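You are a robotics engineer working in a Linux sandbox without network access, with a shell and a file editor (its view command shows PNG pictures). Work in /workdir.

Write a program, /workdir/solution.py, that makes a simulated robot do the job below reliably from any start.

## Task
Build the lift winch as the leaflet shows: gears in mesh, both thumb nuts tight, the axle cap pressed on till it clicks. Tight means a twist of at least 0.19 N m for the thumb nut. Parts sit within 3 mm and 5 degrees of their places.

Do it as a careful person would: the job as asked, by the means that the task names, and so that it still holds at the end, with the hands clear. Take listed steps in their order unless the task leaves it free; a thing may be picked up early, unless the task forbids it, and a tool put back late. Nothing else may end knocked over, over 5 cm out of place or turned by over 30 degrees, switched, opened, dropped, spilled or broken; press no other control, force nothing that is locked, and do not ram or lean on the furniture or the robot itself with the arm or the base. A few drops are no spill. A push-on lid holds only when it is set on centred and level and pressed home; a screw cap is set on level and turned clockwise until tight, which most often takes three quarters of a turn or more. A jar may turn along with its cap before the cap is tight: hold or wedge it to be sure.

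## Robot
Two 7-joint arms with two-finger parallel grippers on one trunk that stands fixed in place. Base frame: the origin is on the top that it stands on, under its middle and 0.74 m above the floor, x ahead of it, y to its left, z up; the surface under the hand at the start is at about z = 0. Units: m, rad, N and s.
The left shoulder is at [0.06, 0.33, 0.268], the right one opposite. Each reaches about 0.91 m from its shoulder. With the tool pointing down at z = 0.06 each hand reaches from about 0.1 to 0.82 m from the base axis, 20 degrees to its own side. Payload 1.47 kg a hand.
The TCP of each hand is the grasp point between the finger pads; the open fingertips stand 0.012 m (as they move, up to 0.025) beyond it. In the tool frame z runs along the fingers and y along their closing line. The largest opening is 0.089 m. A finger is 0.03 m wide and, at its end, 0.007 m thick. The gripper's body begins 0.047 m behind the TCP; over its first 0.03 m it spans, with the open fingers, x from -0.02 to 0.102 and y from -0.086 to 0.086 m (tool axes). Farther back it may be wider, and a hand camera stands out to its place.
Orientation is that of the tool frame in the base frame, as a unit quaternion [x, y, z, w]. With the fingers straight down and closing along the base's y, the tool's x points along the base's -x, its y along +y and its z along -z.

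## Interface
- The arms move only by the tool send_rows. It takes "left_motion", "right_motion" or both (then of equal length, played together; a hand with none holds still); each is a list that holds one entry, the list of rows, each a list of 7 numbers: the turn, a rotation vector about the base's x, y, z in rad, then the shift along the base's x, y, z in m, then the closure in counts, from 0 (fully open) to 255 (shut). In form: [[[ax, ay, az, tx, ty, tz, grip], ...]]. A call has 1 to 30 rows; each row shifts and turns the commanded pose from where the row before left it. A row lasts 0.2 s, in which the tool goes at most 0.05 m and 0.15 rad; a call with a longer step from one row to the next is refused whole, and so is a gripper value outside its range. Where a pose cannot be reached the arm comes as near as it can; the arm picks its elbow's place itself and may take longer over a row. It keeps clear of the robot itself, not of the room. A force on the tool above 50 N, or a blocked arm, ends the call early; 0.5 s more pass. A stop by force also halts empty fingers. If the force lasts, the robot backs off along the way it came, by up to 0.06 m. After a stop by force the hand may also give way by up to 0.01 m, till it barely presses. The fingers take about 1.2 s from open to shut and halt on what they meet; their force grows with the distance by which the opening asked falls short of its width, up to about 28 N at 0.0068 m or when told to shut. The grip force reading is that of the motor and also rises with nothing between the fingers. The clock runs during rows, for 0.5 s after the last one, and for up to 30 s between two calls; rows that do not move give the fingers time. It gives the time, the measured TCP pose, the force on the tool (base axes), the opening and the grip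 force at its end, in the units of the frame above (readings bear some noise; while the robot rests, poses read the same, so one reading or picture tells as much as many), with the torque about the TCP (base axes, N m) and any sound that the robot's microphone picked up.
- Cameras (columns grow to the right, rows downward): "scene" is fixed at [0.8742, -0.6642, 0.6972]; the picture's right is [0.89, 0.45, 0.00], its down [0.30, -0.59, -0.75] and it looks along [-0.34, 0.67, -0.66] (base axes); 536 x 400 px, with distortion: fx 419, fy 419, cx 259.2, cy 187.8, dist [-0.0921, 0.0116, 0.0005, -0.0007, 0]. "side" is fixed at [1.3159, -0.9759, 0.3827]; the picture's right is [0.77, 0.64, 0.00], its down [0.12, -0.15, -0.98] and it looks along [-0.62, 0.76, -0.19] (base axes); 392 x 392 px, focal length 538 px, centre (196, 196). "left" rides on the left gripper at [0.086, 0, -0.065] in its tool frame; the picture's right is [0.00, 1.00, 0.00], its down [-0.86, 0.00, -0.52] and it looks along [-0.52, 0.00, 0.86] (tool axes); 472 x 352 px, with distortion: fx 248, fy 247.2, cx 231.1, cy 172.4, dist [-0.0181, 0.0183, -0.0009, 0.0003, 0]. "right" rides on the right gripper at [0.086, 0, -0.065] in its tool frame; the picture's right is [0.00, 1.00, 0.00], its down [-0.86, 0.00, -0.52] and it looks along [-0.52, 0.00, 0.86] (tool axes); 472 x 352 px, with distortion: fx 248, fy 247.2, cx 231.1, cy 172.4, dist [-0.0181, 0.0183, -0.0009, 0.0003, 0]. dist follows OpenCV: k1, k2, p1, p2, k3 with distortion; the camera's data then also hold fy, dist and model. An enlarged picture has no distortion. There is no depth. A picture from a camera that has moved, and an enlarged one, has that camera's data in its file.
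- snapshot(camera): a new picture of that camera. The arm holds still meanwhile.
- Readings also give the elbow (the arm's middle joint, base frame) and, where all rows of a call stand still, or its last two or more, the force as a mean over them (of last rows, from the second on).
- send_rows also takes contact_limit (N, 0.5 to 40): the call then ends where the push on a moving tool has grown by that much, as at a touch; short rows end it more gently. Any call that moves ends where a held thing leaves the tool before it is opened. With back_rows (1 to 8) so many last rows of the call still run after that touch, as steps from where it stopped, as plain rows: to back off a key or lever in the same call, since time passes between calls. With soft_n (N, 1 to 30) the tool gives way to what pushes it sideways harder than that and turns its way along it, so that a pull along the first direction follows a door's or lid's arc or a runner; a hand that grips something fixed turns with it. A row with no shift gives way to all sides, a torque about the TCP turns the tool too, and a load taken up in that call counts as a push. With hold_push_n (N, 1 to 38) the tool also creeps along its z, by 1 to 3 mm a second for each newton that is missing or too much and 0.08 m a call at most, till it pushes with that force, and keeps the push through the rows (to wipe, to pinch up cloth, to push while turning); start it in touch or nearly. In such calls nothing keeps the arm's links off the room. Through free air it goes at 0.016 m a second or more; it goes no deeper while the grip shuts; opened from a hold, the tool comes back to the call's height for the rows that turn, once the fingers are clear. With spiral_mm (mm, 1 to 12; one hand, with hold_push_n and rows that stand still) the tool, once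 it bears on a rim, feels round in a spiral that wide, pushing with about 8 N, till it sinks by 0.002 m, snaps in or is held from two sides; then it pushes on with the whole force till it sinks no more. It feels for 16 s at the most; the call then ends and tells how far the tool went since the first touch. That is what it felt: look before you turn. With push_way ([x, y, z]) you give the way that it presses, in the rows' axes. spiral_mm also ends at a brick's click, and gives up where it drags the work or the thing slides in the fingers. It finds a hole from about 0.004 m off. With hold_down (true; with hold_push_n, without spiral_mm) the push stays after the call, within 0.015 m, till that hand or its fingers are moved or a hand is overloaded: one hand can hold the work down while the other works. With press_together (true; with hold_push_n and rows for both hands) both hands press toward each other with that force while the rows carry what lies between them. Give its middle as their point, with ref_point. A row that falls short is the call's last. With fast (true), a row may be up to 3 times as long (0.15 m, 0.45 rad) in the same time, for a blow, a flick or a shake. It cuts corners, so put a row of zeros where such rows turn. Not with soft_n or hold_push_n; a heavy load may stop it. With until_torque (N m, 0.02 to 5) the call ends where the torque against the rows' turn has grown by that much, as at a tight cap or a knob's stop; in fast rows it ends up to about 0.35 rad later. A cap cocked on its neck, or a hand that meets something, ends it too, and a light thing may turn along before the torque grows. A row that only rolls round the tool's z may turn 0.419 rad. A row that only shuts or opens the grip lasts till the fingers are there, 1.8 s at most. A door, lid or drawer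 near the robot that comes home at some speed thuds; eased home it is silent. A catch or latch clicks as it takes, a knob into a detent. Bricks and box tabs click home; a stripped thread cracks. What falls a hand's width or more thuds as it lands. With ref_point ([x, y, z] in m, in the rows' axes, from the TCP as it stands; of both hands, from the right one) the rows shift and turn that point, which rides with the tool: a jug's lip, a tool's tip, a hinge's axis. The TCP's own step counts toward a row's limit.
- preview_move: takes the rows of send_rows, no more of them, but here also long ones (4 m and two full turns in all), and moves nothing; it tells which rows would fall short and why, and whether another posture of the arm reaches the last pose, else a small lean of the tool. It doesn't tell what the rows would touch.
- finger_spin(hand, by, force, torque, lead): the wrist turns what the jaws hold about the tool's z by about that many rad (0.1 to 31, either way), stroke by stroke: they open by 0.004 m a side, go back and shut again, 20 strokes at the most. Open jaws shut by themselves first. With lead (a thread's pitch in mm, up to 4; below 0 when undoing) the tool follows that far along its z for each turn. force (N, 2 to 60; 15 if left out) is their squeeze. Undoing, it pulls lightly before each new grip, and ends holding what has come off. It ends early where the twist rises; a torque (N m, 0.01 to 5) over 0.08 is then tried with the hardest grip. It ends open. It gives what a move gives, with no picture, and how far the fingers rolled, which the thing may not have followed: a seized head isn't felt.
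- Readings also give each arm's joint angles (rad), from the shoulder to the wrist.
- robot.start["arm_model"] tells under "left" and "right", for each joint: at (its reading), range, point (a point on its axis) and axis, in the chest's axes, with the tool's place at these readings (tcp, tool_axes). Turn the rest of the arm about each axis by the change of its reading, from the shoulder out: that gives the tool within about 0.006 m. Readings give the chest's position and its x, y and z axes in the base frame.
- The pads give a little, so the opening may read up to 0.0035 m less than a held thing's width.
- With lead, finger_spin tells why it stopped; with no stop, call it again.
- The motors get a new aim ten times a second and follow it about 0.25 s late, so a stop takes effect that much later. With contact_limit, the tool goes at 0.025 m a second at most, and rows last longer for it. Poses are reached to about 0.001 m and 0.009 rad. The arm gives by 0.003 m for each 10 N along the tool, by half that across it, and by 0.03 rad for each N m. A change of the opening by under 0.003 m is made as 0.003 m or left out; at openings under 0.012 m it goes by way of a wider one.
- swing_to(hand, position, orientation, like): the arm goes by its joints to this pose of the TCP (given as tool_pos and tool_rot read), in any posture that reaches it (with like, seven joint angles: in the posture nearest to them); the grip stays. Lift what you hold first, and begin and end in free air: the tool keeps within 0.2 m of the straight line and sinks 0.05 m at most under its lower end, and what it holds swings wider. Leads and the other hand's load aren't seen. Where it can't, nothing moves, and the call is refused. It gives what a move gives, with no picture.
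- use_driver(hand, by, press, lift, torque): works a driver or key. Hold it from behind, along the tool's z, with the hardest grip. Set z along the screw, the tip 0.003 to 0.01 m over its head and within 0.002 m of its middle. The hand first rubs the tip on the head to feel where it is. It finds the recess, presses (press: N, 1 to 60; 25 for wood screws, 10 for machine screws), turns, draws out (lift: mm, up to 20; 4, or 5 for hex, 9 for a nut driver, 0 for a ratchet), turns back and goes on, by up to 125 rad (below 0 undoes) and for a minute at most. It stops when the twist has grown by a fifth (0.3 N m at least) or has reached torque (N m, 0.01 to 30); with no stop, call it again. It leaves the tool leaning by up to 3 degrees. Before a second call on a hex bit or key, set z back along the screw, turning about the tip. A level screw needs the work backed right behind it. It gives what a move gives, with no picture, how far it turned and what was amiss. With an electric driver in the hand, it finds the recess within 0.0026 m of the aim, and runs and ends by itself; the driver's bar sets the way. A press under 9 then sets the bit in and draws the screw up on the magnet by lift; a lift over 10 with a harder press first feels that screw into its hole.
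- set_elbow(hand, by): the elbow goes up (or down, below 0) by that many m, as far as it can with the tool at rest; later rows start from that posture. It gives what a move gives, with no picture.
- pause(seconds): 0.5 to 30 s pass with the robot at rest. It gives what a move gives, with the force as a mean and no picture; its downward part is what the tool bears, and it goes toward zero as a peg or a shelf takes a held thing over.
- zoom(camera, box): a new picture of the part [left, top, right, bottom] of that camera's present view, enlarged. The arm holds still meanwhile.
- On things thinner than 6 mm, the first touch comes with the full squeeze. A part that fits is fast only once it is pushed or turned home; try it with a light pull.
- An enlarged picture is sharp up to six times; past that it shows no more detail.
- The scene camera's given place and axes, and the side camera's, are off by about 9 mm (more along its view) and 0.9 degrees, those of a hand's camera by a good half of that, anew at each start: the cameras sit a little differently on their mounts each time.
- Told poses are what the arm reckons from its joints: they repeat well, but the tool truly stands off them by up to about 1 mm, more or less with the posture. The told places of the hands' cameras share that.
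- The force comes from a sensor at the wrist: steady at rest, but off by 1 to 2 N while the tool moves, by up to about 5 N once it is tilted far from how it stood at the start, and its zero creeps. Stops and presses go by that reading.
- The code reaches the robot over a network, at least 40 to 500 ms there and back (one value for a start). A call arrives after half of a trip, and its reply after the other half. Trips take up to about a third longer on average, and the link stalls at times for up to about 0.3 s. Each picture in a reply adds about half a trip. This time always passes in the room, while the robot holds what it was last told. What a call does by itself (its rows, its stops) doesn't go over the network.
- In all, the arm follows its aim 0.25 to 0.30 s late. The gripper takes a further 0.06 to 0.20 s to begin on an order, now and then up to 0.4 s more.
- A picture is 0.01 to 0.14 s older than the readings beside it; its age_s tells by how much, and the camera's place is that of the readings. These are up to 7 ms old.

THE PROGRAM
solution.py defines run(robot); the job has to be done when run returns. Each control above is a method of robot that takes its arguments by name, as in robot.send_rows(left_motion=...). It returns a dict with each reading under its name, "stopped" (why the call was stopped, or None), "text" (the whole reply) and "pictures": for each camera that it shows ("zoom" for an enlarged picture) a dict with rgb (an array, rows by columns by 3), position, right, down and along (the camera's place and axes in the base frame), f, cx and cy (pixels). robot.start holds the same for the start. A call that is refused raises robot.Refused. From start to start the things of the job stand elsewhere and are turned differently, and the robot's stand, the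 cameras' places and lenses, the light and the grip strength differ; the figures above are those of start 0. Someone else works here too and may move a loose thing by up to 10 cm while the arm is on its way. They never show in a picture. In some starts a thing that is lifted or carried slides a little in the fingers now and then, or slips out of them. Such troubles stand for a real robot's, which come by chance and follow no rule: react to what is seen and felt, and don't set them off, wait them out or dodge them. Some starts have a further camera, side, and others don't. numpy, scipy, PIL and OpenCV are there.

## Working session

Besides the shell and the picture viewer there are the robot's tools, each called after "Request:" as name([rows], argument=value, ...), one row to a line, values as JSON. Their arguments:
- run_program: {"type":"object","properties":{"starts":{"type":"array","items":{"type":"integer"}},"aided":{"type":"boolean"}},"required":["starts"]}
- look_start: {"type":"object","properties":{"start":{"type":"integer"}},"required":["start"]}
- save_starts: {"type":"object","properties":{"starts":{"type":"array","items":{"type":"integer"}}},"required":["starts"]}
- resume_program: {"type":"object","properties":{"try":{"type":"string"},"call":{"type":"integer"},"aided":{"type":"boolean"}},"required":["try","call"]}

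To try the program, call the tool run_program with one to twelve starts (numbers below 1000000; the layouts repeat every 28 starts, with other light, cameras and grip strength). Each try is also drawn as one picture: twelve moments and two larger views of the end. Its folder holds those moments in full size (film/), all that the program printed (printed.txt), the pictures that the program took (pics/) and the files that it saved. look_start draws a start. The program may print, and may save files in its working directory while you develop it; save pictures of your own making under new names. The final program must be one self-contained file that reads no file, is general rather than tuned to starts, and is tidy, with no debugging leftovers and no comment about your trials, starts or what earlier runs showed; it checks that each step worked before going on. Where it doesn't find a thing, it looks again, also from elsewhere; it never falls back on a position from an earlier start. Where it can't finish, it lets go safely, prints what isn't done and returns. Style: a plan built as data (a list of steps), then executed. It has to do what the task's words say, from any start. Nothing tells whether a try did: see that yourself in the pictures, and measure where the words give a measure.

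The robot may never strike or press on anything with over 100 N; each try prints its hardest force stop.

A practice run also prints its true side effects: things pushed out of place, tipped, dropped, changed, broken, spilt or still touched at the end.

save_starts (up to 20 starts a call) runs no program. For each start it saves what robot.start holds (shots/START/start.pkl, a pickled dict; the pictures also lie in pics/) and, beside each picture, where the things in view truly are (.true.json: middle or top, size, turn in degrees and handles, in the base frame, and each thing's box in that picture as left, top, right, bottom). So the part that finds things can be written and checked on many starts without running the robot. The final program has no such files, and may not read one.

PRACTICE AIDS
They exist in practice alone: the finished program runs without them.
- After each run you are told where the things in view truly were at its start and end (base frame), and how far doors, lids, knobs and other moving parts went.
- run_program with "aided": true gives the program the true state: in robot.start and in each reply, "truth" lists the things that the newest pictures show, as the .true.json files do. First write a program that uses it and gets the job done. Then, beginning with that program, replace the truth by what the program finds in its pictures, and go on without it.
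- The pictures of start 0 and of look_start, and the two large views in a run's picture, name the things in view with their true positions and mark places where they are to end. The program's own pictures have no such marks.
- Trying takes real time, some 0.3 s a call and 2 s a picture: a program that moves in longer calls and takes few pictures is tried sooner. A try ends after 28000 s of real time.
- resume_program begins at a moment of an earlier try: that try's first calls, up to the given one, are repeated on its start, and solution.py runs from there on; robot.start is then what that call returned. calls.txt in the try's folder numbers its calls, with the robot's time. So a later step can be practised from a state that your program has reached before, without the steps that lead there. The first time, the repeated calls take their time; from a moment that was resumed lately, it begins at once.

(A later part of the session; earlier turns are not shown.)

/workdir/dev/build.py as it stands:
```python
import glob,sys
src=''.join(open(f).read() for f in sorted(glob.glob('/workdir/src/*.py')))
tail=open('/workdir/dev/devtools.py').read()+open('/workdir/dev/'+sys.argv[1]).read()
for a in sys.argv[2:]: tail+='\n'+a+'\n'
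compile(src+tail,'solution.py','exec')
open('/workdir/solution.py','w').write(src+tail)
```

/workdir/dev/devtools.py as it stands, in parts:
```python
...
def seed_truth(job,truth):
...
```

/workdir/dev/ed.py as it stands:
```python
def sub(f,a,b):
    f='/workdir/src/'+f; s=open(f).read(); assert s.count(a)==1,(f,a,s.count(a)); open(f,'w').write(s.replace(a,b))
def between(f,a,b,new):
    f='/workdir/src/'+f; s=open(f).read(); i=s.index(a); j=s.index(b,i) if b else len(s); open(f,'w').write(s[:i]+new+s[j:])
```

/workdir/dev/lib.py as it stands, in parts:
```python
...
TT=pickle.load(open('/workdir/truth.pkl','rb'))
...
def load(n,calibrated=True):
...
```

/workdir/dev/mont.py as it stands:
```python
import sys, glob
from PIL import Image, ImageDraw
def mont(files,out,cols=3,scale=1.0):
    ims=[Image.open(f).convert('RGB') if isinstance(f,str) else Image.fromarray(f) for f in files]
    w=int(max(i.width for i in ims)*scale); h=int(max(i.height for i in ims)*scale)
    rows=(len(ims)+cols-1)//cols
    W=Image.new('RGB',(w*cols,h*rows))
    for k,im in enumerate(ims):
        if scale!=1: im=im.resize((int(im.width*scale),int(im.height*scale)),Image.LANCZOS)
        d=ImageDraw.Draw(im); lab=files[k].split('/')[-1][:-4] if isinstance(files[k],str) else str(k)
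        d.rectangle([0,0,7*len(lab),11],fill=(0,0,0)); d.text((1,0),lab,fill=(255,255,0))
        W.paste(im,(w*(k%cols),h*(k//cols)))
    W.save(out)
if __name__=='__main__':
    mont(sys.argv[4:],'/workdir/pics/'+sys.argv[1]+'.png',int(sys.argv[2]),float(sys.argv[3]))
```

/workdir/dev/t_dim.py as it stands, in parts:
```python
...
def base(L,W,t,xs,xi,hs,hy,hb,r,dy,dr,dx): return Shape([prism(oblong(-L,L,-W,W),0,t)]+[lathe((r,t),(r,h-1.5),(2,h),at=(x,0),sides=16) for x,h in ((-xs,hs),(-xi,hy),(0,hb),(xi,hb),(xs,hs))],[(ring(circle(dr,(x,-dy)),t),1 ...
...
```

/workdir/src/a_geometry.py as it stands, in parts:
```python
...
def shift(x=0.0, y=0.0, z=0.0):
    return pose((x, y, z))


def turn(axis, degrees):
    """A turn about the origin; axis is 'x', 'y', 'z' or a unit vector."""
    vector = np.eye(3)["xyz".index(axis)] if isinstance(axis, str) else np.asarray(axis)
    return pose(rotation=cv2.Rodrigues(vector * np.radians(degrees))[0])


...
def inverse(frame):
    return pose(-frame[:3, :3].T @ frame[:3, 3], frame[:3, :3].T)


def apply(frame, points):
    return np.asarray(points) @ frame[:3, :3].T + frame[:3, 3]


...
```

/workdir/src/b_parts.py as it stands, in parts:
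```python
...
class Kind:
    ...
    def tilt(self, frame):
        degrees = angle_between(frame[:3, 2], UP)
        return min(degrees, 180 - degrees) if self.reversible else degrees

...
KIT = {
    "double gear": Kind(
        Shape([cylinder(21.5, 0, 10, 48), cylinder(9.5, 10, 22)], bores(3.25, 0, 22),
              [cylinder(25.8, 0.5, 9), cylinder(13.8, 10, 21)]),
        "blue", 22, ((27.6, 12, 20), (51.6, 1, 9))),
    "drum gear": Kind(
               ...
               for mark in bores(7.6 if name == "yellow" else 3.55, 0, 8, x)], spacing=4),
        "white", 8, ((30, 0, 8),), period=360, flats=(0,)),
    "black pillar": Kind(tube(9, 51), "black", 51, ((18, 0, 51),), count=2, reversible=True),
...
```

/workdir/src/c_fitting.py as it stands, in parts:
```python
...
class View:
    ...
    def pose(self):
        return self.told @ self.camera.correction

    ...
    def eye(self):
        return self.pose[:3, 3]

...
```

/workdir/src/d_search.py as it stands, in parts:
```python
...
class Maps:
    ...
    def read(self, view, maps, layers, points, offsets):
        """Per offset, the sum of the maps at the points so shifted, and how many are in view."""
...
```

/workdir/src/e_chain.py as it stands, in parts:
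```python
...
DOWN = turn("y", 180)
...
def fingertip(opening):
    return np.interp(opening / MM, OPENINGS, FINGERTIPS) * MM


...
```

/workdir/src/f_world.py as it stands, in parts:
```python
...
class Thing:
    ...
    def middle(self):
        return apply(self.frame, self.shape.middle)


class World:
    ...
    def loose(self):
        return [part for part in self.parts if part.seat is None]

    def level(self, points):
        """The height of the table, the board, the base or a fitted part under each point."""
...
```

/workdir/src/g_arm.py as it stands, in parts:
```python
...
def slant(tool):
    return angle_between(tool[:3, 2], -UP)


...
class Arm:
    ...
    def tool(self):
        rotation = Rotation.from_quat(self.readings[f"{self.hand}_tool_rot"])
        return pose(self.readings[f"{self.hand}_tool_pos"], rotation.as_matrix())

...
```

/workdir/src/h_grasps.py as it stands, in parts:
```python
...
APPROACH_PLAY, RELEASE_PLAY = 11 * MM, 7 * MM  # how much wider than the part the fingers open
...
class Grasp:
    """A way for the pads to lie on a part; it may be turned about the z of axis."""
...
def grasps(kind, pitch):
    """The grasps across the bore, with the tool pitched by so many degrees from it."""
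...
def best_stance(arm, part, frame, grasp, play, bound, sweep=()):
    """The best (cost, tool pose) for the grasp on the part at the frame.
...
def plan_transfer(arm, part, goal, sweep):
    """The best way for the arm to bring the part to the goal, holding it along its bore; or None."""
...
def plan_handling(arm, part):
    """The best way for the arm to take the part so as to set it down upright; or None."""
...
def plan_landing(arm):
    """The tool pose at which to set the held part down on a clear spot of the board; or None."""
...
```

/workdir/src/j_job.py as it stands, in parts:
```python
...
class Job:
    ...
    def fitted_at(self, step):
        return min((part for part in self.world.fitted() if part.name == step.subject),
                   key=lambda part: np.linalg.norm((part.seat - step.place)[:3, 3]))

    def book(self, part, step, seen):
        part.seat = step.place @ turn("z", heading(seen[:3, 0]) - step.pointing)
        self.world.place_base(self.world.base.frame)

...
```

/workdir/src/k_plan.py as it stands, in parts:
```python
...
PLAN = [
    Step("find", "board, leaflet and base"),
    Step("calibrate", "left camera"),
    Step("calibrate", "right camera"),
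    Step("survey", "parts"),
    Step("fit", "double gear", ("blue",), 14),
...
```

```bash
cd /workdir/dev && cat > t_plan.py <<'E'
from lib import *
_l=log
exec(open('devtools.py').read()); log=_l
import time,sys
class Fake:
    Refused=Exception
    def __init__(s,start): s.start=start
def mk(n):
    job=Job(Fake(pickle.load(open(f'/workdir/shots/{n}/start.pkl','rb')))); seed_truth(job,TT[n]); return job
if __name__=='__main__':
  for n in map(int,sys.argv[1:]):
    job=mk(n); w=job.world; msg=''; t0=time.time()
    for step in PLAN[4:]:
        if step.action=='fit':
            part=[p for p in w.loose() if p.name==step.subject][0]
            lv=w.level(part.middle[None])[0]
            if part.name!='top plate': part.frame[2,3]=w.level(apply(part.frame,part.shape.corners)).max()
            sweep = step.wiggle + (45, 22, -22, -45) * bool(step.square_of)
            T=[plan_transfer(a,part,w.base.frame@step.place,sweep) for a in job.arms]
            if not any(T):
                H=[plan_handling(a,part) for a in job.arms]; msg+='[H '+'/'.join(f'{t.cost:.1f}' if t else '-' for t in H)+']'
                part.frame=pose((.56,.0,.012)) if part.name!='top plate' else part.frame
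                T=[plan_transfer(a,part,w.base.frame@step.place,sweep) for a in job.arms]
            msg+=step.subject.split()[-1][:4]+' '+'/'.join(f'{t.cost:.1f}' if t else '-' for t in T)+'; '
            job.book(part,step,step.place)
        else:
            part=job.fitted_at(step)
            if step.action=='tighten':
                g=min([g for g in grasps(part.kind,0) if abs(g.tool[0,3])<1e-4],key=lambda g:g.cost); sw=(60,30,-30,-60)
            else: g=Grasp(np.eye(4),shift(z=.0145)@DOWN@shift(z=-fingertip(0)),0,tuple(range(0,360,15)),0); sw=()
            msg+=step.action[:2]+' '+'/'.join(f'{best_stance(a,part,w.base.frame@step.place,g,APPROACH_PLAY,np.inf,sw)[0]:.1f}' for a in job.arms)+'; '
            job.book(part,step,step.place)
    print(n,f'{time.time()-t0:.0f}s',msg,flush=True)
E
export OMP_NUM_THREADS=1 OPENBLAS_NUM_THREADS=1; (timeout 550 python t_plan.py 0 1 4 5 > /tmp/a.txt 2>&1 & timeout 550 python t_plan.py 6 7 9 12 13 > /tmp/b.txt 2>&1; wait); cat /tmp/a.txt /tmp/b.txt
```

```text
0 36s gear 0.5/-; coll 2.3/-; pini 0.4/0.6; gear 1.5/1.4; drum 0.4/-; spac 1.0/0.9; pill -0.0/-0.0; pill -/-0.0; plat 0.4/0.4; nut -/1.5; ti 0.7/0.7; nut -/1.0; ti 0.7/0.7; cran 2.2/-; cap -/1.2; pr 0.4/0.4; 
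1 45s gear 0.5/2.9; coll 3.2/3.1; pini 0.7/-; gear 2.5/-; drum 0.3/-; spac -/1.1; pill 0.2/-0.0; pill -0.0/-0.0; plat 0.5/0.4; nut 2.1/1.0; ti 0.8/0.7; nut 1.6/1.0; ti 0.7/0.7; cran 2.2/-; cap 3.7/-; pr 0.4/0.4; 
4 45s gear 0.6/-; coll 2.5/2.6; pini 0.4/-; gear 1.7/-; drum 0.2/-; spac 0.9/0.9; pill 0.2/0.1; pill -0.0/0.2; plat 0.4/0.9; nut 3.7/3.4; ti 0.7/0.8; nut 1.0/1.6; ti 0.7/0.8; cran 2.1/-; cap -/3.3; pr 0.4/0.4; 
5 35s gear 0.5/0.4; coll 2.5/3.5; pini 1.3/-; gear 1.8/4.9; drum 0.4/-; spac 1.0/0.9; pill -0.0/-0.0; pill 0.8/-0.0; plat 0.6/0.4; nut 1.3/1.0; ti 0.7/0.7; nut -/1.0; ti 0.8/0.7; cran 2.2/-; cap 1.3/1.3; pr 0.4/0.4; 
6 30s gear 0.5/-; coll 2.6/-; pini 1.2/0.6; gear 1.6/-; drum 0.2/-; spac 1.1/1.3; pill -0.0/-0.0; pill 1.2/-0.0; plat 0.4/0.4; nut 1.0/1.0; ti 0.7/0.7; nut -/1.0; ti 0.7/0.7; cran 2.2/-; cap -/2.4; pr 0.4/0.4; 
7 35s gear 0.4/1.4; coll 2.2/3.7; pini 0.4/-; gear 1.4/-; drum 0.2/-; spac -/0.9; pill -0.0/-0.0; pill 1.5/-0.0; plat 0.4/0.4; nut 1.0/1.0; ti 0.7/0.7; nut -/1.1; ti 0.7/0.7; cran 2.0/-; cap -/4.4; pr 0.4/0.4; 
9 44s gear 0.6/3.3; coll 4.4/-; pini 1.0/-; gear 1.1/-; drum 2.1/-; spac 5.9/0.9; pill 0.3/-0.0; pill 0.3/0.2; plat 1.0/0.4; [H 3.3/2.3]nut 1.3/1.0; ti 0.8/0.7; nut 1.0/1.1; ti 0.9/0.7; cran 3.8/-; cap 2.7/1.3; pr 0.4/0.4; 
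12 30s gear 0.4/0.4; coll 2.8/-; pini 0.5/-; gear 1.5/-; drum 0.2/-; spac 0.7/1.3; pill -0.0/0.0; pill 0.1/-0.0; plat 0.4/0.4; nut 1.0/1.0; ti 0.7/0.8; nut 1.0/1.2; ti 0.7/0.7; cran 2.1/-; cap -/2.2; pr 0.4/0.4; 
13 31s gear 0.5/0.5; coll 2.2/2.2; pini 0.5/-; gear 1.5/-; drum 0.2/-; spac 0.9/0.9; pill -0.0/-0.0; pill -0.0/0.6; [H 1.6/6.1]plat -/-; nut -/1.0; ti 0.7/0.7; nut -/1.5; ti 0.7/0.7; cran 2.3/-; cap 5.0/-; pr 0.4/0.4; 
```

```bash
cd /workdir/dev && python - <<'E'
from ed import *
sub('b_parts.py','period=360, flats=(0,)),','reversible=True, period=360, flats=(0, 20, -20, 40, -40)),')
E
cat > t_hand.py <<'E'
from t_plan import *
job=mk(13); w=job.world
print([(p.name,np.round(p.middle,3)) for p in w.parts if abs(p.middle[0]-.6)<.05 and abs(p.middle[1]+.07)<.1])
pl=[p for p in w.parts if p.name=='top plate'][0]
print([t and round(t.cost,1) for t in [plan_transfer(a,pl,w.base.frame@PLAN[12].place,()) for a in job.arms]])
job=mk(1); w=job.world
for p in w.parts: p.frame=None
w.clear_spots=[np.array([.58,y,.012]) for y in (.12,.2,-.25)]
arm=job.arms[1]
def rest(kind,R,at):
    f=R@pose(-kind.shape.middle); return pose(at)@shift(z=-apply(f,kind.shape.bulk.corners)[:,2].min())@f
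for name in sys.argv[1:] or KIT:
    p=[p for p in w.parts if p.name==name][0]; k=p.kind; msg=name+': '
    cases=[('lie',turn('z',40)@turn('x',90),(.5,.15,.012))]
    if not k.reversible: cases.append(('flip',turn('z',40)@turn('y',158 if k.flats else 180),(.5,.15,.012)))
    if name=='winch crank': cases.append(('flip2',turn('z',40)@turn('y',-133),(.5,.15,.012)))
    r=(k.shape.bulk.high[1]); cases.append(('edge',turn('x',90),(.375-r-.0003,.2,0)))
    if name=='top plate': cases=cases[:1]
    for tag,R,at in cases:
        p.frame=rest(k,R,at); t0=time.time(); T=plan_handling(arm,p)
        if not T: msg+=f'{tag} NONE; '; continue
        arm.part,arm.hold,arm.width=p,inverse(T.pick)@p.frame,T.grasp.width; p.frame=None
        L=plan_landing(arm); F=L@arm.hold; arm.part=None
        msg+=f'{tag} c{T.cost:.1f} w{T.grasp.width*1e3:.0f} s{slant(T.pick):.0f}/{slant(L):.0f} tilt{k.tilt(F):.0f} fall{apply(F,k.shape.bulk.corners)[:,2].min()*1e3-12:.0f} {time.time()-t0:.0f}s; '
    print(msg,flush=True)
E
export OMP_NUM_THREADS=1 OPENBLAS_NUM_THREADS=1; timeout 560 python t_hand.py
```

```text
[('top plate', array([ 0.6 , -0.07,  0.03]))]
[np.float64(3.1), np.float64(3.4)]
double gear: lie c3.7 w28 s30/60 tilt0 fall-0 2s; flip c16.1 w52 s45/65 tilt70 fall-0 1s; edge c4.5 w28 s15/65 tilt10 fall0 0s; 
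drum gear: lie c3.6 w52 s45/20 tilt25 fall-0 2s; flip c16.3 w52 s45/65 tilt70 fall-0 1s; edge c4.5 w52 s0/65 tilt25 fall0 0s; 
drive pinion: lie c3.0 w14 s30/60 tilt0 fall0 2s; flip c15.2 w14 s45/65 tilt70 fall0 1s; edge c12.6 w14 s15/65 tilt25 fall0 1s; 
string drum: lie c2.8 w40 s30/50 tilt10 fall0 2s; flip c15.9 w40 s45/65 tilt70 fall0 1s; edge c4.6 w40 s0/65 tilt25 fall-0 0s; 
winch crank: lie c7.0 w43 s15/60 tilt15 fall3 9s; flip c13.7 w20 s38/65 tilt55 fall-0 0s; flip2 c7.9 w20 s43/65 tilt25 fall-0 0s; edge NONE; 
top plate: lie NONE; 
black pillar: lie c10.5 w18 s0/65 tilt25 fall0 4s; edge c15.8 w51 s0/0 tilt90 fall-0 1s; 
thumb nut: lie c15.5 w11 s0/0 tilt90 fall0 3s; flip NONE; edge NONE; 
white spacer: lie c11.5 w14 s0/65 tilt25 fall0 2s; edge NONE; 
brass collar: lie c15.7 w12 s0/0 tilt90 fall0 3s; edge NONE; 
axle cap: lie c15.2 w14 s0/0 tilt90 fall-0 3s; flip c19.4 w16 s45/10 tilt125 fall-0 1s; edge NONE; 
```

```bash
cd /workdir; wc -l src/*.py dev/*.py; cat src/a_geometry.py src/b_parts.py
```

```text
   226 src/a_geometry.py
    98 src/b_parts.py
   195 src/c_fitting.py
   189 src/d_search.py
   144 src/e_chain.py
   235 src/f_world.py
   244 src/g_arm.py
   198 src/h_grasps.py
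   572 src/j_job.py
    35 src/k_plan.py
     6 dev/build.py
    32 dev/collect.py
    59 dev/devtools.py
     4 dev/ed.py
    54 dev/lib.py
    15 dev/mont.py
    28 dev/run_aided.py
    17 dev/run_dev.py
    11 dev/st.py
    23 dev/t_arm.py
    25 dev/t_arm2.py
    19 dev/t_big.py
    18 dev/t_cal.py
    11 dev/t_cal2.py
    25 dev/t_col.py
    16 dev/t_dim.py
    38 dev/t_dim2.py
    26 dev/t_f.py
    33 dev/t_fing.py
    32 dev/t_fing2.py
    25 dev/t_fing3.py
    12 dev/t_fing4.py
    14 dev/t_found.py
    13 dev/t_grip.py
    25 dev/t_hand.py
    33 dev/t_plan.py
    27 dev/t_search.py
     7 dev/t_show.py
    46 dev/t_spots.py
     4 dev/t_tub.py
    13 dev/t_x.py
    60 dev/tmp.py
    32 dev/x_crank.py
    42 dev/x_entry.py
    31 dev/x_fing.py
    15 dev/x_nut.py
    40 dev/xl.py
  3067 total
import functools
import itertools
from dataclasses import dataclass, field

import cv2
import numpy as np
from scipy.spatial.transform import Rotation

MM = 0.001
UP = np.array([0.0, 0.0, 1.0])


# --------------------------------------------------------------------------------------
# Poses (4 x 4 matrices)
# --------------------------------------------------------------------------------------

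def pose(position=(0, 0, 0), rotation=None):
    result = np.eye(4)
    result[:3, 3] = position
    if rotation is not None:
        result[:3, :3] = rotation
    return result


def shift(x=0.0, y=0.0, z=0.0):
    return pose((x, y, z))


def turn(axis, degrees):
    """A turn about the origin; axis is 'x', 'y', 'z' or a unit vector."""
    vector = np.eye(3)["xyz".index(axis)] if isinstance(axis, str) else np.asarray(axis)
    return pose(rotation=cv2.Rodrigues(vector * np.radians(degrees))[0])


def nudge(step):
    """The pose for three shifts followed by a rotation vector."""
    return pose(step[:3], cv2.Rodrigues(np.array(step[3:6], float))[0])


def inverse(frame):
    return pose(-frame[:3, :3].T @ frame[:3, 3], frame[:3, :3].T)


def apply(frame, points):
    return np.asarray(points) @ frame[:3, :3].T + frame[:3, 3]


def unit(vectors):
    return vectors / np.maximum(np.linalg.norm(vectors, axis=-1, keepdims=True), 1e-12)


def rotation_between(start, end):
    return Rotation.from_matrix(end[:3, :3] @ start[:3, :3].T).as_rotvec()


def angle_between(first, second):
    return np.degrees(np.arccos(np.clip(np.dot(unit(first), unit(second)), -1, 1)))


def tip_over(start, end):
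    """The shortest turn that takes the direction start to the direction end."""
    axis = np.cross(start, end)
    if np.linalg.norm(axis) < 1e-9:
        axis = np.cross(start, np.eye(3)[np.argmin(np.abs(start))])
    return turn(unit(axis), angle_between(start, end))


def heading(vector):
    return np.degrees(np.arctan2(vector[1], vector[0]))


def wrap(degrees, period=360.0):
    return (degrees + period / 2) % period - period / 2


# --------------------------------------------------------------------------------------
# Shapes: convex pieces that give edges to look for and volumes to keep clear of
# --------------------------------------------------------------------------------------

def circle(radius, at=(0, 0), sides=24):
    angles = np.arange(sides) * 2 * np.pi / sides
    return np.c_[np.cos(angles), np.sin(angles)] * radius + at


def oblong(x0, x1, y0, y1):
    return np.array([(x0, y0), (x1, y0), (x1, y1), (x0, y1)], float)


def square(side):
    return oblong(-side / 2, side / 2, -side / 2, side / 2)


def ring(outline, z):
    return np.c_[outline, np.full(len(outline), float(z))] * MM


def prism(outline, z0, z1):
    return np.array([ring(outline, z0), ring(outline, z1)])


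def lathe(*profile, at=(0, 0), sides=24):
    """A round convex piece through the (radius, height) pairs, from the bottom up."""
    return np.array([ring(circle(radius, at, sides), z) for radius, z in profile])


def face_normals(rings):
    """Outward normals of a piece's bands of faces, its two ends included."""
    sides = unit(np.cross(np.roll(rings, -1, 1)[:-1] - rings[:-1], rings[1:] - rings[:-1]))
    end = unit(np.cross(rings[0, 1] - rings[0, 0], rings[0, 2] - rings[0, 1]))
    ends = np.tile(end, (1, rings.shape[1], 1))
    return np.concatenate([-ends, sides, ends])


class Volume:
    """A union of convex pieces, each given as a stack of rings."""

    def __init__(self, pieces):
        self.pieces = pieces
        planes = []
        for rings in pieces:
            normals = face_normals(rings)
            corners = np.concatenate([rings[:1], rings])
            found = np.concatenate([normals, (normals * corners).sum(2, keepdims=True)], 2)
            planes.append(np.vstack([found[0, :1], found[1:-1].reshape(-1, 4), found[-1, :1]]))
        self.first = np.cumsum([0] + [len(group) for group in planes[:-1]])
        self.boxes = np.array([len(group) == 6 for group in planes])
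        self.planes = np.vstack(planes)
        self.corners = np.vstack([rings.reshape(-1, 3) for rings in pieces])
        self.low, self.high = self.corners.min(0), self.corners.max(0)
        self.middle = (self.low + self.high) / 2
        self.radius = np.linalg.norm(self.corners - self.middle, axis=1).max()

    def skin(self):
        """Points along all edges."""
        points = []
        for rings in self.pieces:
            for starts, ends in ((rings, np.roll(rings, -1, 1)), (rings[:-1], rings[1:])):
                for start, end in zip(starts.reshape(-1, 3), ends.reshape(-1, 3)):
                    count = min(int(np.linalg.norm(end - start) / (4 * MM)) + 1, 40)
                    points.append(np.linspace(start, end, count, endpoint=False))
        return np.vstack(points)

    def distance(self, points):
        """How far each point lies outside (below zero: inside); a bit less near round edges."""
        heights = points @ self.planes[:, :3].T - self.planes[:, 3]
        over_face = np.maximum.reduceat(heights, self.first, 1)
        over_edge = np.sqrt(np.add.reduceat(np.maximum(heights, 0) ** 2, self.first, 1))
        return np.where(self.boxes & (over_face > 0), over_edge, over_face).min(1)

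    def gap(self, other, frame, enough=25 * MM):
        """The distance to another volume that stands at frame, but no more than enough."""
        if np.linalg.norm(apply(frame, other.middle) - self.middle) > self.radius + other.radius + enough:
            return enough
        for volume, points in ((self, apply(frame, other.skin)), (other, apply(inverse(frame), self.skin))):
            near = ((points > volume.low - enough) & (points < volume.high + enough)).all(1)
            if near.any():
                enough = min(enough, volume.distance(points[near]).min())
        return enough

    def clear_share(self, points, eye, skin=0.15 * MM):
        """How much of the line from the eye to each point is free, up to the first piece."""
        if not len(points):
            return np.zeros(0)
        start = (self.planes[:, :3] @ eye - self.planes[:, 3] + skin).astype(np.float32)
        slope = ((points - eye) @ self.planes[:, :3].T).astype(np.float32)
        slope[slope == 0] = 1e-12
        crossing = -start / slope
        enter = np.maximum(np.maximum.reduceat(np.where(slope < 0, crossing, 0), self.first, 1), 0)
        leave = np.minimum(np.minimum.reduceat(np.where(slope > 0, crossing, 1), self.first, 1), 1)
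        return np.where(enter < leave, enter, 1).min(1)

    def hides(self, points, eye):
        return self.clear_share(points, eye) < 1


class Shape(Volume):
    """A volume with the edges that a camera sees on it.

    marks are (ring, facing) pairs: bores and dots on faces that look up (1) or down (-1).
    hulls are further pieces that take up room, but whose own edges are not looked for.
    """

    def __init__(self, pieces, marks=(), hulls=(), spacing=2.0):
        super().__init__(list(pieces))
        self.bulk = Volume(list(pieces) + list(hulls))
        edges = []
        for rings in pieces:
            normals = face_normals(rings)
            for level, corners in enumerate(rings):
                edges += zip(corners, np.roll(corners, -1, 0), normals[level], normals[level + 1])
            for low, high, band in zip(rings, rings[1:], normals[1:]):
                edges += zip(low, high, band, np.roll(band, 1, 0))
        for corners, facing in marks:
            edges += [(start, end, UP * facing, UP * facing)
                      for start, end in zip(corners, np.roll(corners, -1, 0))]
        samples = []
        for start, end, one, other in edges:
            count = max(1, round(np.linalg.norm(end - start) / (spacing * MM)))
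            samples += [np.r_[start + (end - start) * (k + 0.5) / count, end - start, one, other]
                        for k in range(count)]
        samples = np.array(samples)
        self.points, self.tangents = samples[:, :3], unit(samples[:, 3:6])
        self.normals = samples[:, 6:9], samples[:, 9:]
        bend = (self.normals[0] * self.normals[1]).sum(1)
        self.sharp = (bend < 0.8) | (bend > 0.9999)

    def core(self):
        """Points well inside, where the shape's colour shows."""
        sizes = np.array([np.prod(np.ptp(rings, (0, 1))) ** (2 / 3) for rings in self.pieces])
        random, points = np.random.default_rng(0), []
        for rings, count in zip(self.pieces, np.round(40 * sizes / sizes.sum()).astype(int)):
            corners = rings.reshape(-1, 3)
            mixtures = random.dirichlet(np.full(len(corners), 1.5 / len(corners)), count)
            points.append(0.85 * mixtures @ corners + 0.15 * corners.mean(0))
        return np.vstack(points)

    def edges(self, eye, most=np.inf):
        """The edge samples that face the eye (given in the shape's own frame)."""
        sight = unit(eye - self.points)
        one, other = ((normals * sight).sum(1) for normals in self.normals)
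        outline = (one > 0) != (other > 0)
        chosen = np.flatnonzero(outline | (self.sharp & (np.minimum(one, other) > 0.1)))
        chosen = chosen[::int(len(chosen) / most) + 1]
        return chosen[~self.bulk.hides(self.points[chosen], eye)]


# --------------------------------------------------------------------------------------
# The kit, in mm. Each part's frame has z along its bore and its origin under that bore.
# --------------------------------------------------------------------------------------

PINS = {"front stud": (-85, 86.4), "yellow": (-36.5, 98), "blue": (0, 72.4),
        "red": (36.5, 72.4), "back stud": (85, 86.4)}  # place along the base, height of the tip
BOARD_TOP = 12 * MM


def bores(radius, low, high, x=0):
    return [(ring(circle(radius, (x, 0)), low), -1), (ring(circle(radius, (x, 0)), high), 1)]


def cylinder(radius, low, high, sides=24):
    return lathe((radius, low), (radius, high), sides=sides)


def tube(radius, height):
    return Shape([cylinder(radius, 0, height)], bores(3.4, 0, height))


def rising_face(half_width, depth):
    """The leaflet's sheet, which leans back from its foot at x = 0."""
    slab = prism(oblong(-4, 0, -half_width, half_width), 0, depth)
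    return apply(shift(z=4 * MM) @ turn("y", -35), slab)


BASE = Shape([prism(oblong(-104.2, 104.2, -44.5, 44.5), 0.8, 14)]
             + [lathe((3, 14), (3, top - 1.6), (2, top), at=(x, 0), sides=16) for x, top in PINS.values()],
             [(ring(circle(5.1, (x, -36), 16), 14.2), 1) for x in (-36.5, 0, 36.5)], spacing=4)
BOARD = Shape([prism(oblong(-150, 150, -330, 330), 0, 12)], spacing=10)
LEAFLET = Shape([rising_face(210, 310)], spacing=10, hulls=[prism(oblong(-195, 0, -210, 210), 0, 4)])
TUB_RIM, TUB_LOAD = 86, 150  # heights of the wash tub beside the board, and of what lies in it


@dataclass(eq=False)
class Kind:
    shape: Shape
    colour: str
    height: float  # of its bore
    bands: tuple  # where the pads can take it: (width, from height, to height)
    count: int = 1
    reversible: bool = False  # fits either way up
    period: float = 0  # the turn about its bore after which it looks the same; 0 if round
    flats: tuple = ()  # if it is taken by two flat sides: the places along x to take it at

    def tilt(self, frame):
        degrees = angle_between(frame[:3, 2], UP)
        return min(degrees, 180 - degrees) if self.reversible else degrees

    def likelihood(self, frame):
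        return 1 - self.tilt(frame) / 1800

    def right_way_up(self, frame):
        if self.reversible and frame[2, 2] < 0:
            return frame @ shift(z=self.height * MM) @ turn("x", 180)
        return frame


KIT = {
    "double gear": Kind(
        Shape([cylinder(21.5, 0, 10, 48), cylinder(9.5, 10, 22)], bores(3.25, 0, 22),
              [cylinder(25.8, 0.5, 9), cylinder(13.8, 10, 21)]),
        "blue", 22, ((27.6, 12, 20), (51.6, 1, 9))),
    "drum gear": Kind(
        Shape([cylinder(21.5, 0, 10, 48), prism(square(11.8), 10, 18)], bores(3.3, 0, 18),
              [cylinder(25.8, 0.5, 9)]),
        "red", 18, ((51.6, 1, 9),), period=90),
    "drive pinion": Kind(
        Shape([cylinder(9.5, 0, 10), cylinder(7, 10, 61), prism(square(9.6), 61, 73)], bores(3.3, 0, 73),
              [cylinder(13.8, 0.5, 9)]),
        "gold", 73, ((14, 12, 61),), period=90),
    "string drum": Kind(
        Shape([cylinder(20, 0, 9, 32), cylinder(16.3, 9, 24), cylinder(20, 24, 28, 32)],
              [bores(3.5, 0, 28)[1], (ring(square(12.8), 0), -1)]),
        "wood", 28, ((40, 0, 28),)),
    "winch crank": Kind(
        Shape([prism(oblong(-10, 32.8, -9.8, 9.8), 0, 12),
               lathe((5.4, 12), (5.4, 32.5), (4, 34), at=(27, 0), sides=16)],
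              [(ring(square(10.5), 0), -1), (ring(square(10.5), 12), 1)]),
        "black", 12, ((19.6, 0, 12),), period=360, flats=(4, 12, 20)),
    "top plate": Kind(
        Shape([prism(oblong(-100, 100, -15, 15), 0, 8)],
              [mark for name, (x, _) in PINS.items()
               for mark in bores(7.6 if name == "yellow" else 3.55, 0, 8, x)], spacing=4),
        "white", 8, ((30, 0, 8),), reversible=True, period=360, flats=(0, 20, -20, 40, -40)),
    "black pillar": Kind(tube(9, 51), "black", 51, ((18, 0, 51),), count=2, reversible=True),
    "thumb nut": Kind(
        Shape([cylinder(12.3, 1.7, 11), cylinder(6, 0, 1.7)], bores(3.3, 0, 11)),
        "gold", 11, ((24.6, 1.7, 11),), count=2),
    "white spacer": Kind(tube(7, 28), "white", 28, ((14, 0, 28),), reversible=True),
    "brass collar": Kind(tube(8, 12), "gold", 12, ((16, 0, 12),), reversible=True),
    "axle cap": Kind(
        Shape([lathe((8, 0), (8, 12), (4.8, 14.5))], [bores(3, 0, 0)[0], (ring(circle(4.8), 14.5), 1)]),
        "red", 14.5, ((16, 0, 12),)),
}
```

```bash
cd /workdir; cat src/h_grasps.py; cat dev/t_hand.py dev/t_plan.py
```

```text
# --------------------------------------------------------------------------------------
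# Choosing how to take a part
# --------------------------------------------------------------------------------------

APPROACH_PLAY, RELEASE_PLAY = 11 * MM, 7 * MM  # how much wider than the part the fingers open


@dataclass(eq=False)
class Grasp:
    """A way for the pads to lie on a part; it may be turned about the z of axis."""
    axis: np.ndarray
    tool: np.ndarray  # in the frame axis
    width: float
    turns: tuple
    cost: float

    def at(self, degrees):
        """The tool's pose in the part's frame."""
        return self.axis @ turn("z", degrees) @ self.tool


def pad_contact(tool, width, low, high):
    """The length of the band from low to high that lies well within the pads."""
    heights = np.arange(low + 0.25, high, 0.5) * MM
    tip, lengths = fingertip(width), []
    for aside in (-3 * MM, 3 * MM):
        x, _, z = apply(inverse(tool), np.c_[np.full_like(heights, aside), 0 * heights, heights]).T
        lengths.append(0.5 * np.sum((np.abs(x) < PAD_HALF_WIDTH - 0.5 * MM) & (z < tip) & (z > tip - PAD_LENGTH)))
    return min(lengths)


@functools.cache
def grasps(kind, pitch):
    """The grasps across the bore, with the tool pitched by so many degrees from it."""
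    found = []
    turns = (0,) if kind.flats else tuple(range(0, 360, 15))
    beyond = 12 * abs(np.sin(np.radians(pitch)))
    for rank, (width, low, high) in enumerate(kind.bands):
        stride = 4 if high - low > 15 else 2 if pitch else 1.25
        asides = (0,) if kind.flats and not pitch else (0, 4, -4, 7.5, -7.5, 11, -11)
        depths = np.arange(low + 1 - beyond, high + beyond, stride)
        for place, aside, depth in itertools.product(kind.flats or (0,), asides, depths):
            tool = shift(aside * MM, 0, depth * MM) @ DOWN @ turn("y", pitch) @ shift(z=-fingertip(width * MM))
            contact = pad_contact(tool, width * MM, low, high)
            cost = rank + abs(aside) / 8 + 3 * abs(1 - contact / min(high - low, 22)) + abs(place) / 15
            for side in (0, 180) if kind.flats else (0,):
                grasp = Grasp(shift(place * MM) @ turn("z", side), tool, width * MM, turns, cost)
                if contact >= 4 and kind.shape.bulk.gap(gripper((width + 3) * MM), grasp.at(0), 2 * MM) > MM:
                    found.append(grasp)
    return found


@functools.cache
def end_grasps(kind):
    """The grasps by the two ends."""
    axis = shift(z=kind.height / 2 * MM) @ turn("y", 90) if kind.flats else np.eye(4)
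    low, high = np.sort(apply(inverse(axis), kind.shape.corners)[:, 2])[[0, -1]]
    if high - low + APPROACH_PLAY > OPENINGS[-1] * MM:
        return []
    found, around = [], tuple(range(0, 360, 15))
    for side, aside, past in itertools.product((90, -90), (0, 6, -6, 11, -11), (3, 5, 8)):
        tool = shift(z=(low + high) / 2) @ turn("x", side) @ shift(aside * MM, 0, past * MM - fingertip(high - low))
        for turns in zip(around) if kind.flats else [around]:
            found.append(Grasp(axis, tool, high - low, turns, 1 + abs(aside) / 8 + (8 - past) / 4))
    return found


def landings(kind, hold, width):
    """(cost, tool pose) for setting a part that is so held down at the origin, best first.

    The more upright the better; tilted by less than its foot allows, it settles by itself.
    """
    corners, hand = kind.shape.bulk.corners, gripper(width).corners
    foot = np.abs(corners[corners[:, 2] < 2.5 * MM, 1]).max()
    tipping = np.degrees(np.arctan2(foot, kind.shape.core[:, 2].mean()))
    upright = wrap(np.degrees(np.arctan2(hold[0, 2], -hold[2, 2])), 180)
    found = []
    for pitch in (np.clip(upright, -65, 65), *range(-65, 66, 5)):
        tool = DOWN @ turn("y", pitch)
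        frame = tool @ hold
        bottom, tilt = apply(frame, corners)[:, 2].min(), kind.tilt(frame)
        fall = max(0, bottom + 2 * MM - apply(tool, hand)[:, 2].min())
        cost = (pitch / 50) ** 2 + fall / (3 * MM) + tilt / 12 + 6 * ramp(tilt / tipping, 0.45, 1)
        found.append((cost, pose((*-apply(frame, kind.shape.middle)[:2], fall - bottom)) @ tool))
    return sorted(found, key=lambda entry: entry[0])


@functools.cache
def handling_grasps(kind):
    """(cost, grasp) for all grasps, where the cost tells how well the part can be set down."""
    every = [grasp for pitch in range(-135, 136, 15) for grasp in grasps(kind, pitch)] + end_grasps(kind)
    return [(0.6 * grasp.cost + landings(kind, inverse(grasp.at(grasp.turns[0])), grasp.width)[0][0], grasp)
            for grasp in every]


def stance_cost(arm, tool, width, play, part, sweep=()):
    """What speaks against having the hand at this pose; infinite if it cannot be there.

    sweep are further poses that the hand has to be free to take.
    """
    room, way = 3 * MM, way_out(tool)
    stances = [(tool, width), (tool, width + play), *((each, width) for each in sweep),
               (pose(way * 12 * MM) @ tool, width + play), (pose(way * 35 * MM) @ tool, width + play)]
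    for frame, opening in stances:
        room = arm.world.room(gripper(opening), frame, [part], room)
        if room < 0:
            return np.inf
    postures = arm.postures(pose(way * max(0.03, 0.155 - tool[2, 3]) / way[2]) @ tool, tool)
    roll = max((np.linalg.norm(rotation_between(tool, each)) for each in sweep), default=0)
    if not postures or 2.9 - abs(postures[0][1][6]) < roll:
        return np.inf
    return postures[0][0] + 1.5 * (1 - room / (3 * MM))


@dataclass
class Transfer:
    """How a part is to be taken, and the pose that it is to be brought to, if one is chosen."""
    cost: float
    arm: Arm
    grasp: Grasp
    pick: np.ndarray  # the tool's pose
    goal: np.ndarray = None


def cheapest(options, extra_cost, bound=np.inf):
    """The (cost, option) with the least sum of its listed cost and its extra cost, under bound."""
    best = bound, None
    for cost, option in sorted(options, key=lambda entry: entry[0]):
        if cost > best[0] - 0.25:
            break
        cost += extra_cost(option, best[0] - cost)
        if cost < best[0]:
            best = cost, option
    return best


def best_stance(arm, part, frame, grasp, play, bound, sweep=()):
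    """The best (cost, tool pose) for the grasp on the part at the frame.

    sweep are the turns (degrees) about the bore that the hand has to be free to make.
    """
    def extra_cost(tool, _):
        turned = [frame @ turn("z", degrees) @ inverse(frame) @ tool for degrees in sweep]
        return stance_cost(arm, tool, grasp.width, play, part, turned)

    tools = [frame @ grasp.at(degrees) for degrees in grasp.turns]
    options = [((slant(tool) / 40) ** 2 + 4 * tool[2, 1] ** 2, tool) for tool in tools if slant(tool) < 68]
    return cheapest(options, extra_cost, bound)


def plan_transfer(arm, part, goal, sweep):
    """The best way for the arm to bring the part to the goal, holding it along its bore; or None."""
    ends = {}

    def both_ends(grasp, bound):
        picking, pick = best_stance(arm, part, part.frame, grasp, APPROACH_PLAY, bound)
        if pick is None:
            return np.inf
        placing, place = best_stance(arm, part, goal, grasp, RELEASE_PLAY, bound - picking, sweep)
        ends[grasp] = pick, place
        return np.inf if place is None else picking + placing

    cost, grasp = cheapest([(grasp.cost, grasp) for grasp in grasps(part.kind, 0)], both_ends)
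    if grasp is None:
        return None
    pick, place = ends[grasp]
    return Transfer(cost, arm, grasp, pick, place @ inverse(pick) @ part.frame)


def plan_handling(arm, part):
    """The best way for the arm to take the part so as to set it down upright; or None."""
    picks = {}

    def picking(grasp, bound):
        cost, picks[grasp] = best_stance(arm, part, part.frame, grasp, APPROACH_PLAY, bound)
        return np.inf if picks[grasp] is None else cost

    cost, grasp = cheapest(handling_grasps(part.kind), picking)
    return None if grasp is None else Transfer(cost, arm, grasp, picks[grasp])


def plan_landing(arm):
    """The tool pose at which to set the held part down on a clear spot of the board; or None."""
    world, part = arm.world, arm.part
    yard = Shape([cylinder(part.shape.radius / MM + 12, 3, 20, 12)])
    spots = [spot for spot in world.clear_spots if world.room(yard, pose(spot)) > 0] or world.clear_spots
    options = [(cost + 0.3 * rank, pose(spot) @ turn("z", yaw) @ tool)
               for cost, tool in landings(part.kind, arm.hold, arm.width)[:5]
               for rank, spot in enumerate(spots) for yaw in range(0, 360, 30)]

    def extra_cost(tool, _):
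        if world.room(part.shape, tool @ arm.hold, [world.board]) < 0:
            return np.inf
        return stance_cost(arm, tool, arm.width, RELEASE_PLAY, part)

    return cheapest(options, extra_cost)[1]
from t_plan import *
job=mk(13); w=job.world
print([(p.name,np.round(p.middle,3)) for p in w.parts if abs(p.middle[0]-.6)<.05 and abs(p.middle[1]+.07)<.1])
pl=[p for p in w.parts if p.name=='top plate'][0]
print([t and round(t.cost,1) for t in [plan_transfer(a,pl,w.base.frame@PLAN[12].place,()) for a in job.arms]])
job=mk(1); w=job.world
for p in w.parts: p.frame=None
w.clear_spots=[np.array([.58,y,.012]) for y in (.12,.2,-.25)]
arm=job.arms[1]
def rest(kind,R,at):
    f=R@pose(-kind.shape.middle); return pose(at)@shift(z=-apply(f,kind.shape.bulk.corners)[:,2].min())@f
for name in sys.argv[1:] or KIT:
    p=[p for p in w.parts if p.name==name][0]; k=p.kind; msg=name+': '
    cases=[('lie',turn('z',40)@turn('x',90),(.5,.15,.012))]
    if not k.reversible: cases.append(('flip',turn('z',40)@turn('y',158 if k.flats else 180),(.5,.15,.012)))
    if name=='winch crank': cases.append(('flip2',turn('z',40)@turn('y',-133),(.5,.15,.012)))
    r=(k.shape.bulk.high[1]); cases.append(('edge',turn('x',90),(.375-r-.0003,.2,0)))
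    if name=='top plate': cases=cases[:1]
    for tag,R,at in cases:
        p.frame=rest(k,R,at); t0=time.time(); T=plan_handling(arm,p)
        if not T: msg+=f'{tag} NONE; '; continue
        arm.part,arm.hold,arm.width=p,inverse(T.pick)@p.frame,T.grasp.width; p.frame=None
        L=plan_landing(arm); F=L@arm.hold; arm.part=None
        msg+=f'{tag} c{T.cost:.1f} w{T.grasp.width*1e3:.0f} s{slant(T.pick):.0f}/{slant(L):.0f} tilt{k.tilt(F):.0f} fall{apply(F,k.shape.bulk.corners)[:,2].min()*1e3-12:.0f} {time.time()-t0:.0f}s; '
    print(msg,flush=True)
from lib import *
_l=log
exec(open('devtools.py').read()); log=_l
import time,sys
class Fake:
    Refused=Exception
    def __init__(s,start): s.start=start
def mk(n):
    job=Job(Fake(pickle.load(open(f'/workdir/shots/{n}/start.pkl','rb')))); seed_truth(job,TT[n]); return job
if __name__=='__main__':
  for n in map(int,sys.argv[1:]):
    job=mk(n); w=job.world; msg=''; t0=time.time()
    for step in PLAN[4:]:
        if step.action=='fit':
            part=[p for p in w.loose() if p.name==step.subject][0]
            lv=w.level(part.middle[None])[0]
            if part.name!='top plate': part.frame[2,3]=w.level(apply(part.frame,part.shape.corners)).max()
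            sweep = step.wiggle + (45, 22, -22, -45) * bool(step.square_of)
            T=[plan_transfer(a,part,w.base.frame@step.place,sweep) for a in job.arms]
            if not any(T):
                H=[plan_handling(a,part) for a in job.arms]; msg+='[H '+'/'.join(f'{t.cost:.1f}' if t else '-' for t in H)+']'
                part.frame=pose((.56,.0,.012)) if part.name!='top plate' else part.frame
                T=[plan_transfer(a,part,w.base.frame@step.place,sweep) for a in job.arms]
            msg+=step.subject.split()[-1][:4]+' '+'/'.join(f'{t.cost:.1f}' if t else '-' for t in T)+'; '
            job.book(part,step,step.place)
        else:
            part=job.fitted_at(step)
            if step.action=='tighten':
                g=min([g for g in grasps(part.kind,0) if abs(g.tool[0,3])<1e-4],key=lambda g:g.cost); sw=(60,30,-30,-60)
            else: g=Grasp(np.eye(4),shift(z=.0145)@DOWN@shift(z=-fingertip(0)),0,tuple(range(0,360,15)),0); sw=()
            msg+=step.action[:2]+' '+'/'.join(f'{best_stance(a,part,w.base.frame@step.place,g,APPROACH_PLAY,np.inf,sw)[0]:.1f}' for a in job.arms)+'; '
            job.book(part,step,step.place)
    print(n,f'{time.time()-t0:.0f}s',msg,flush=True)
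```

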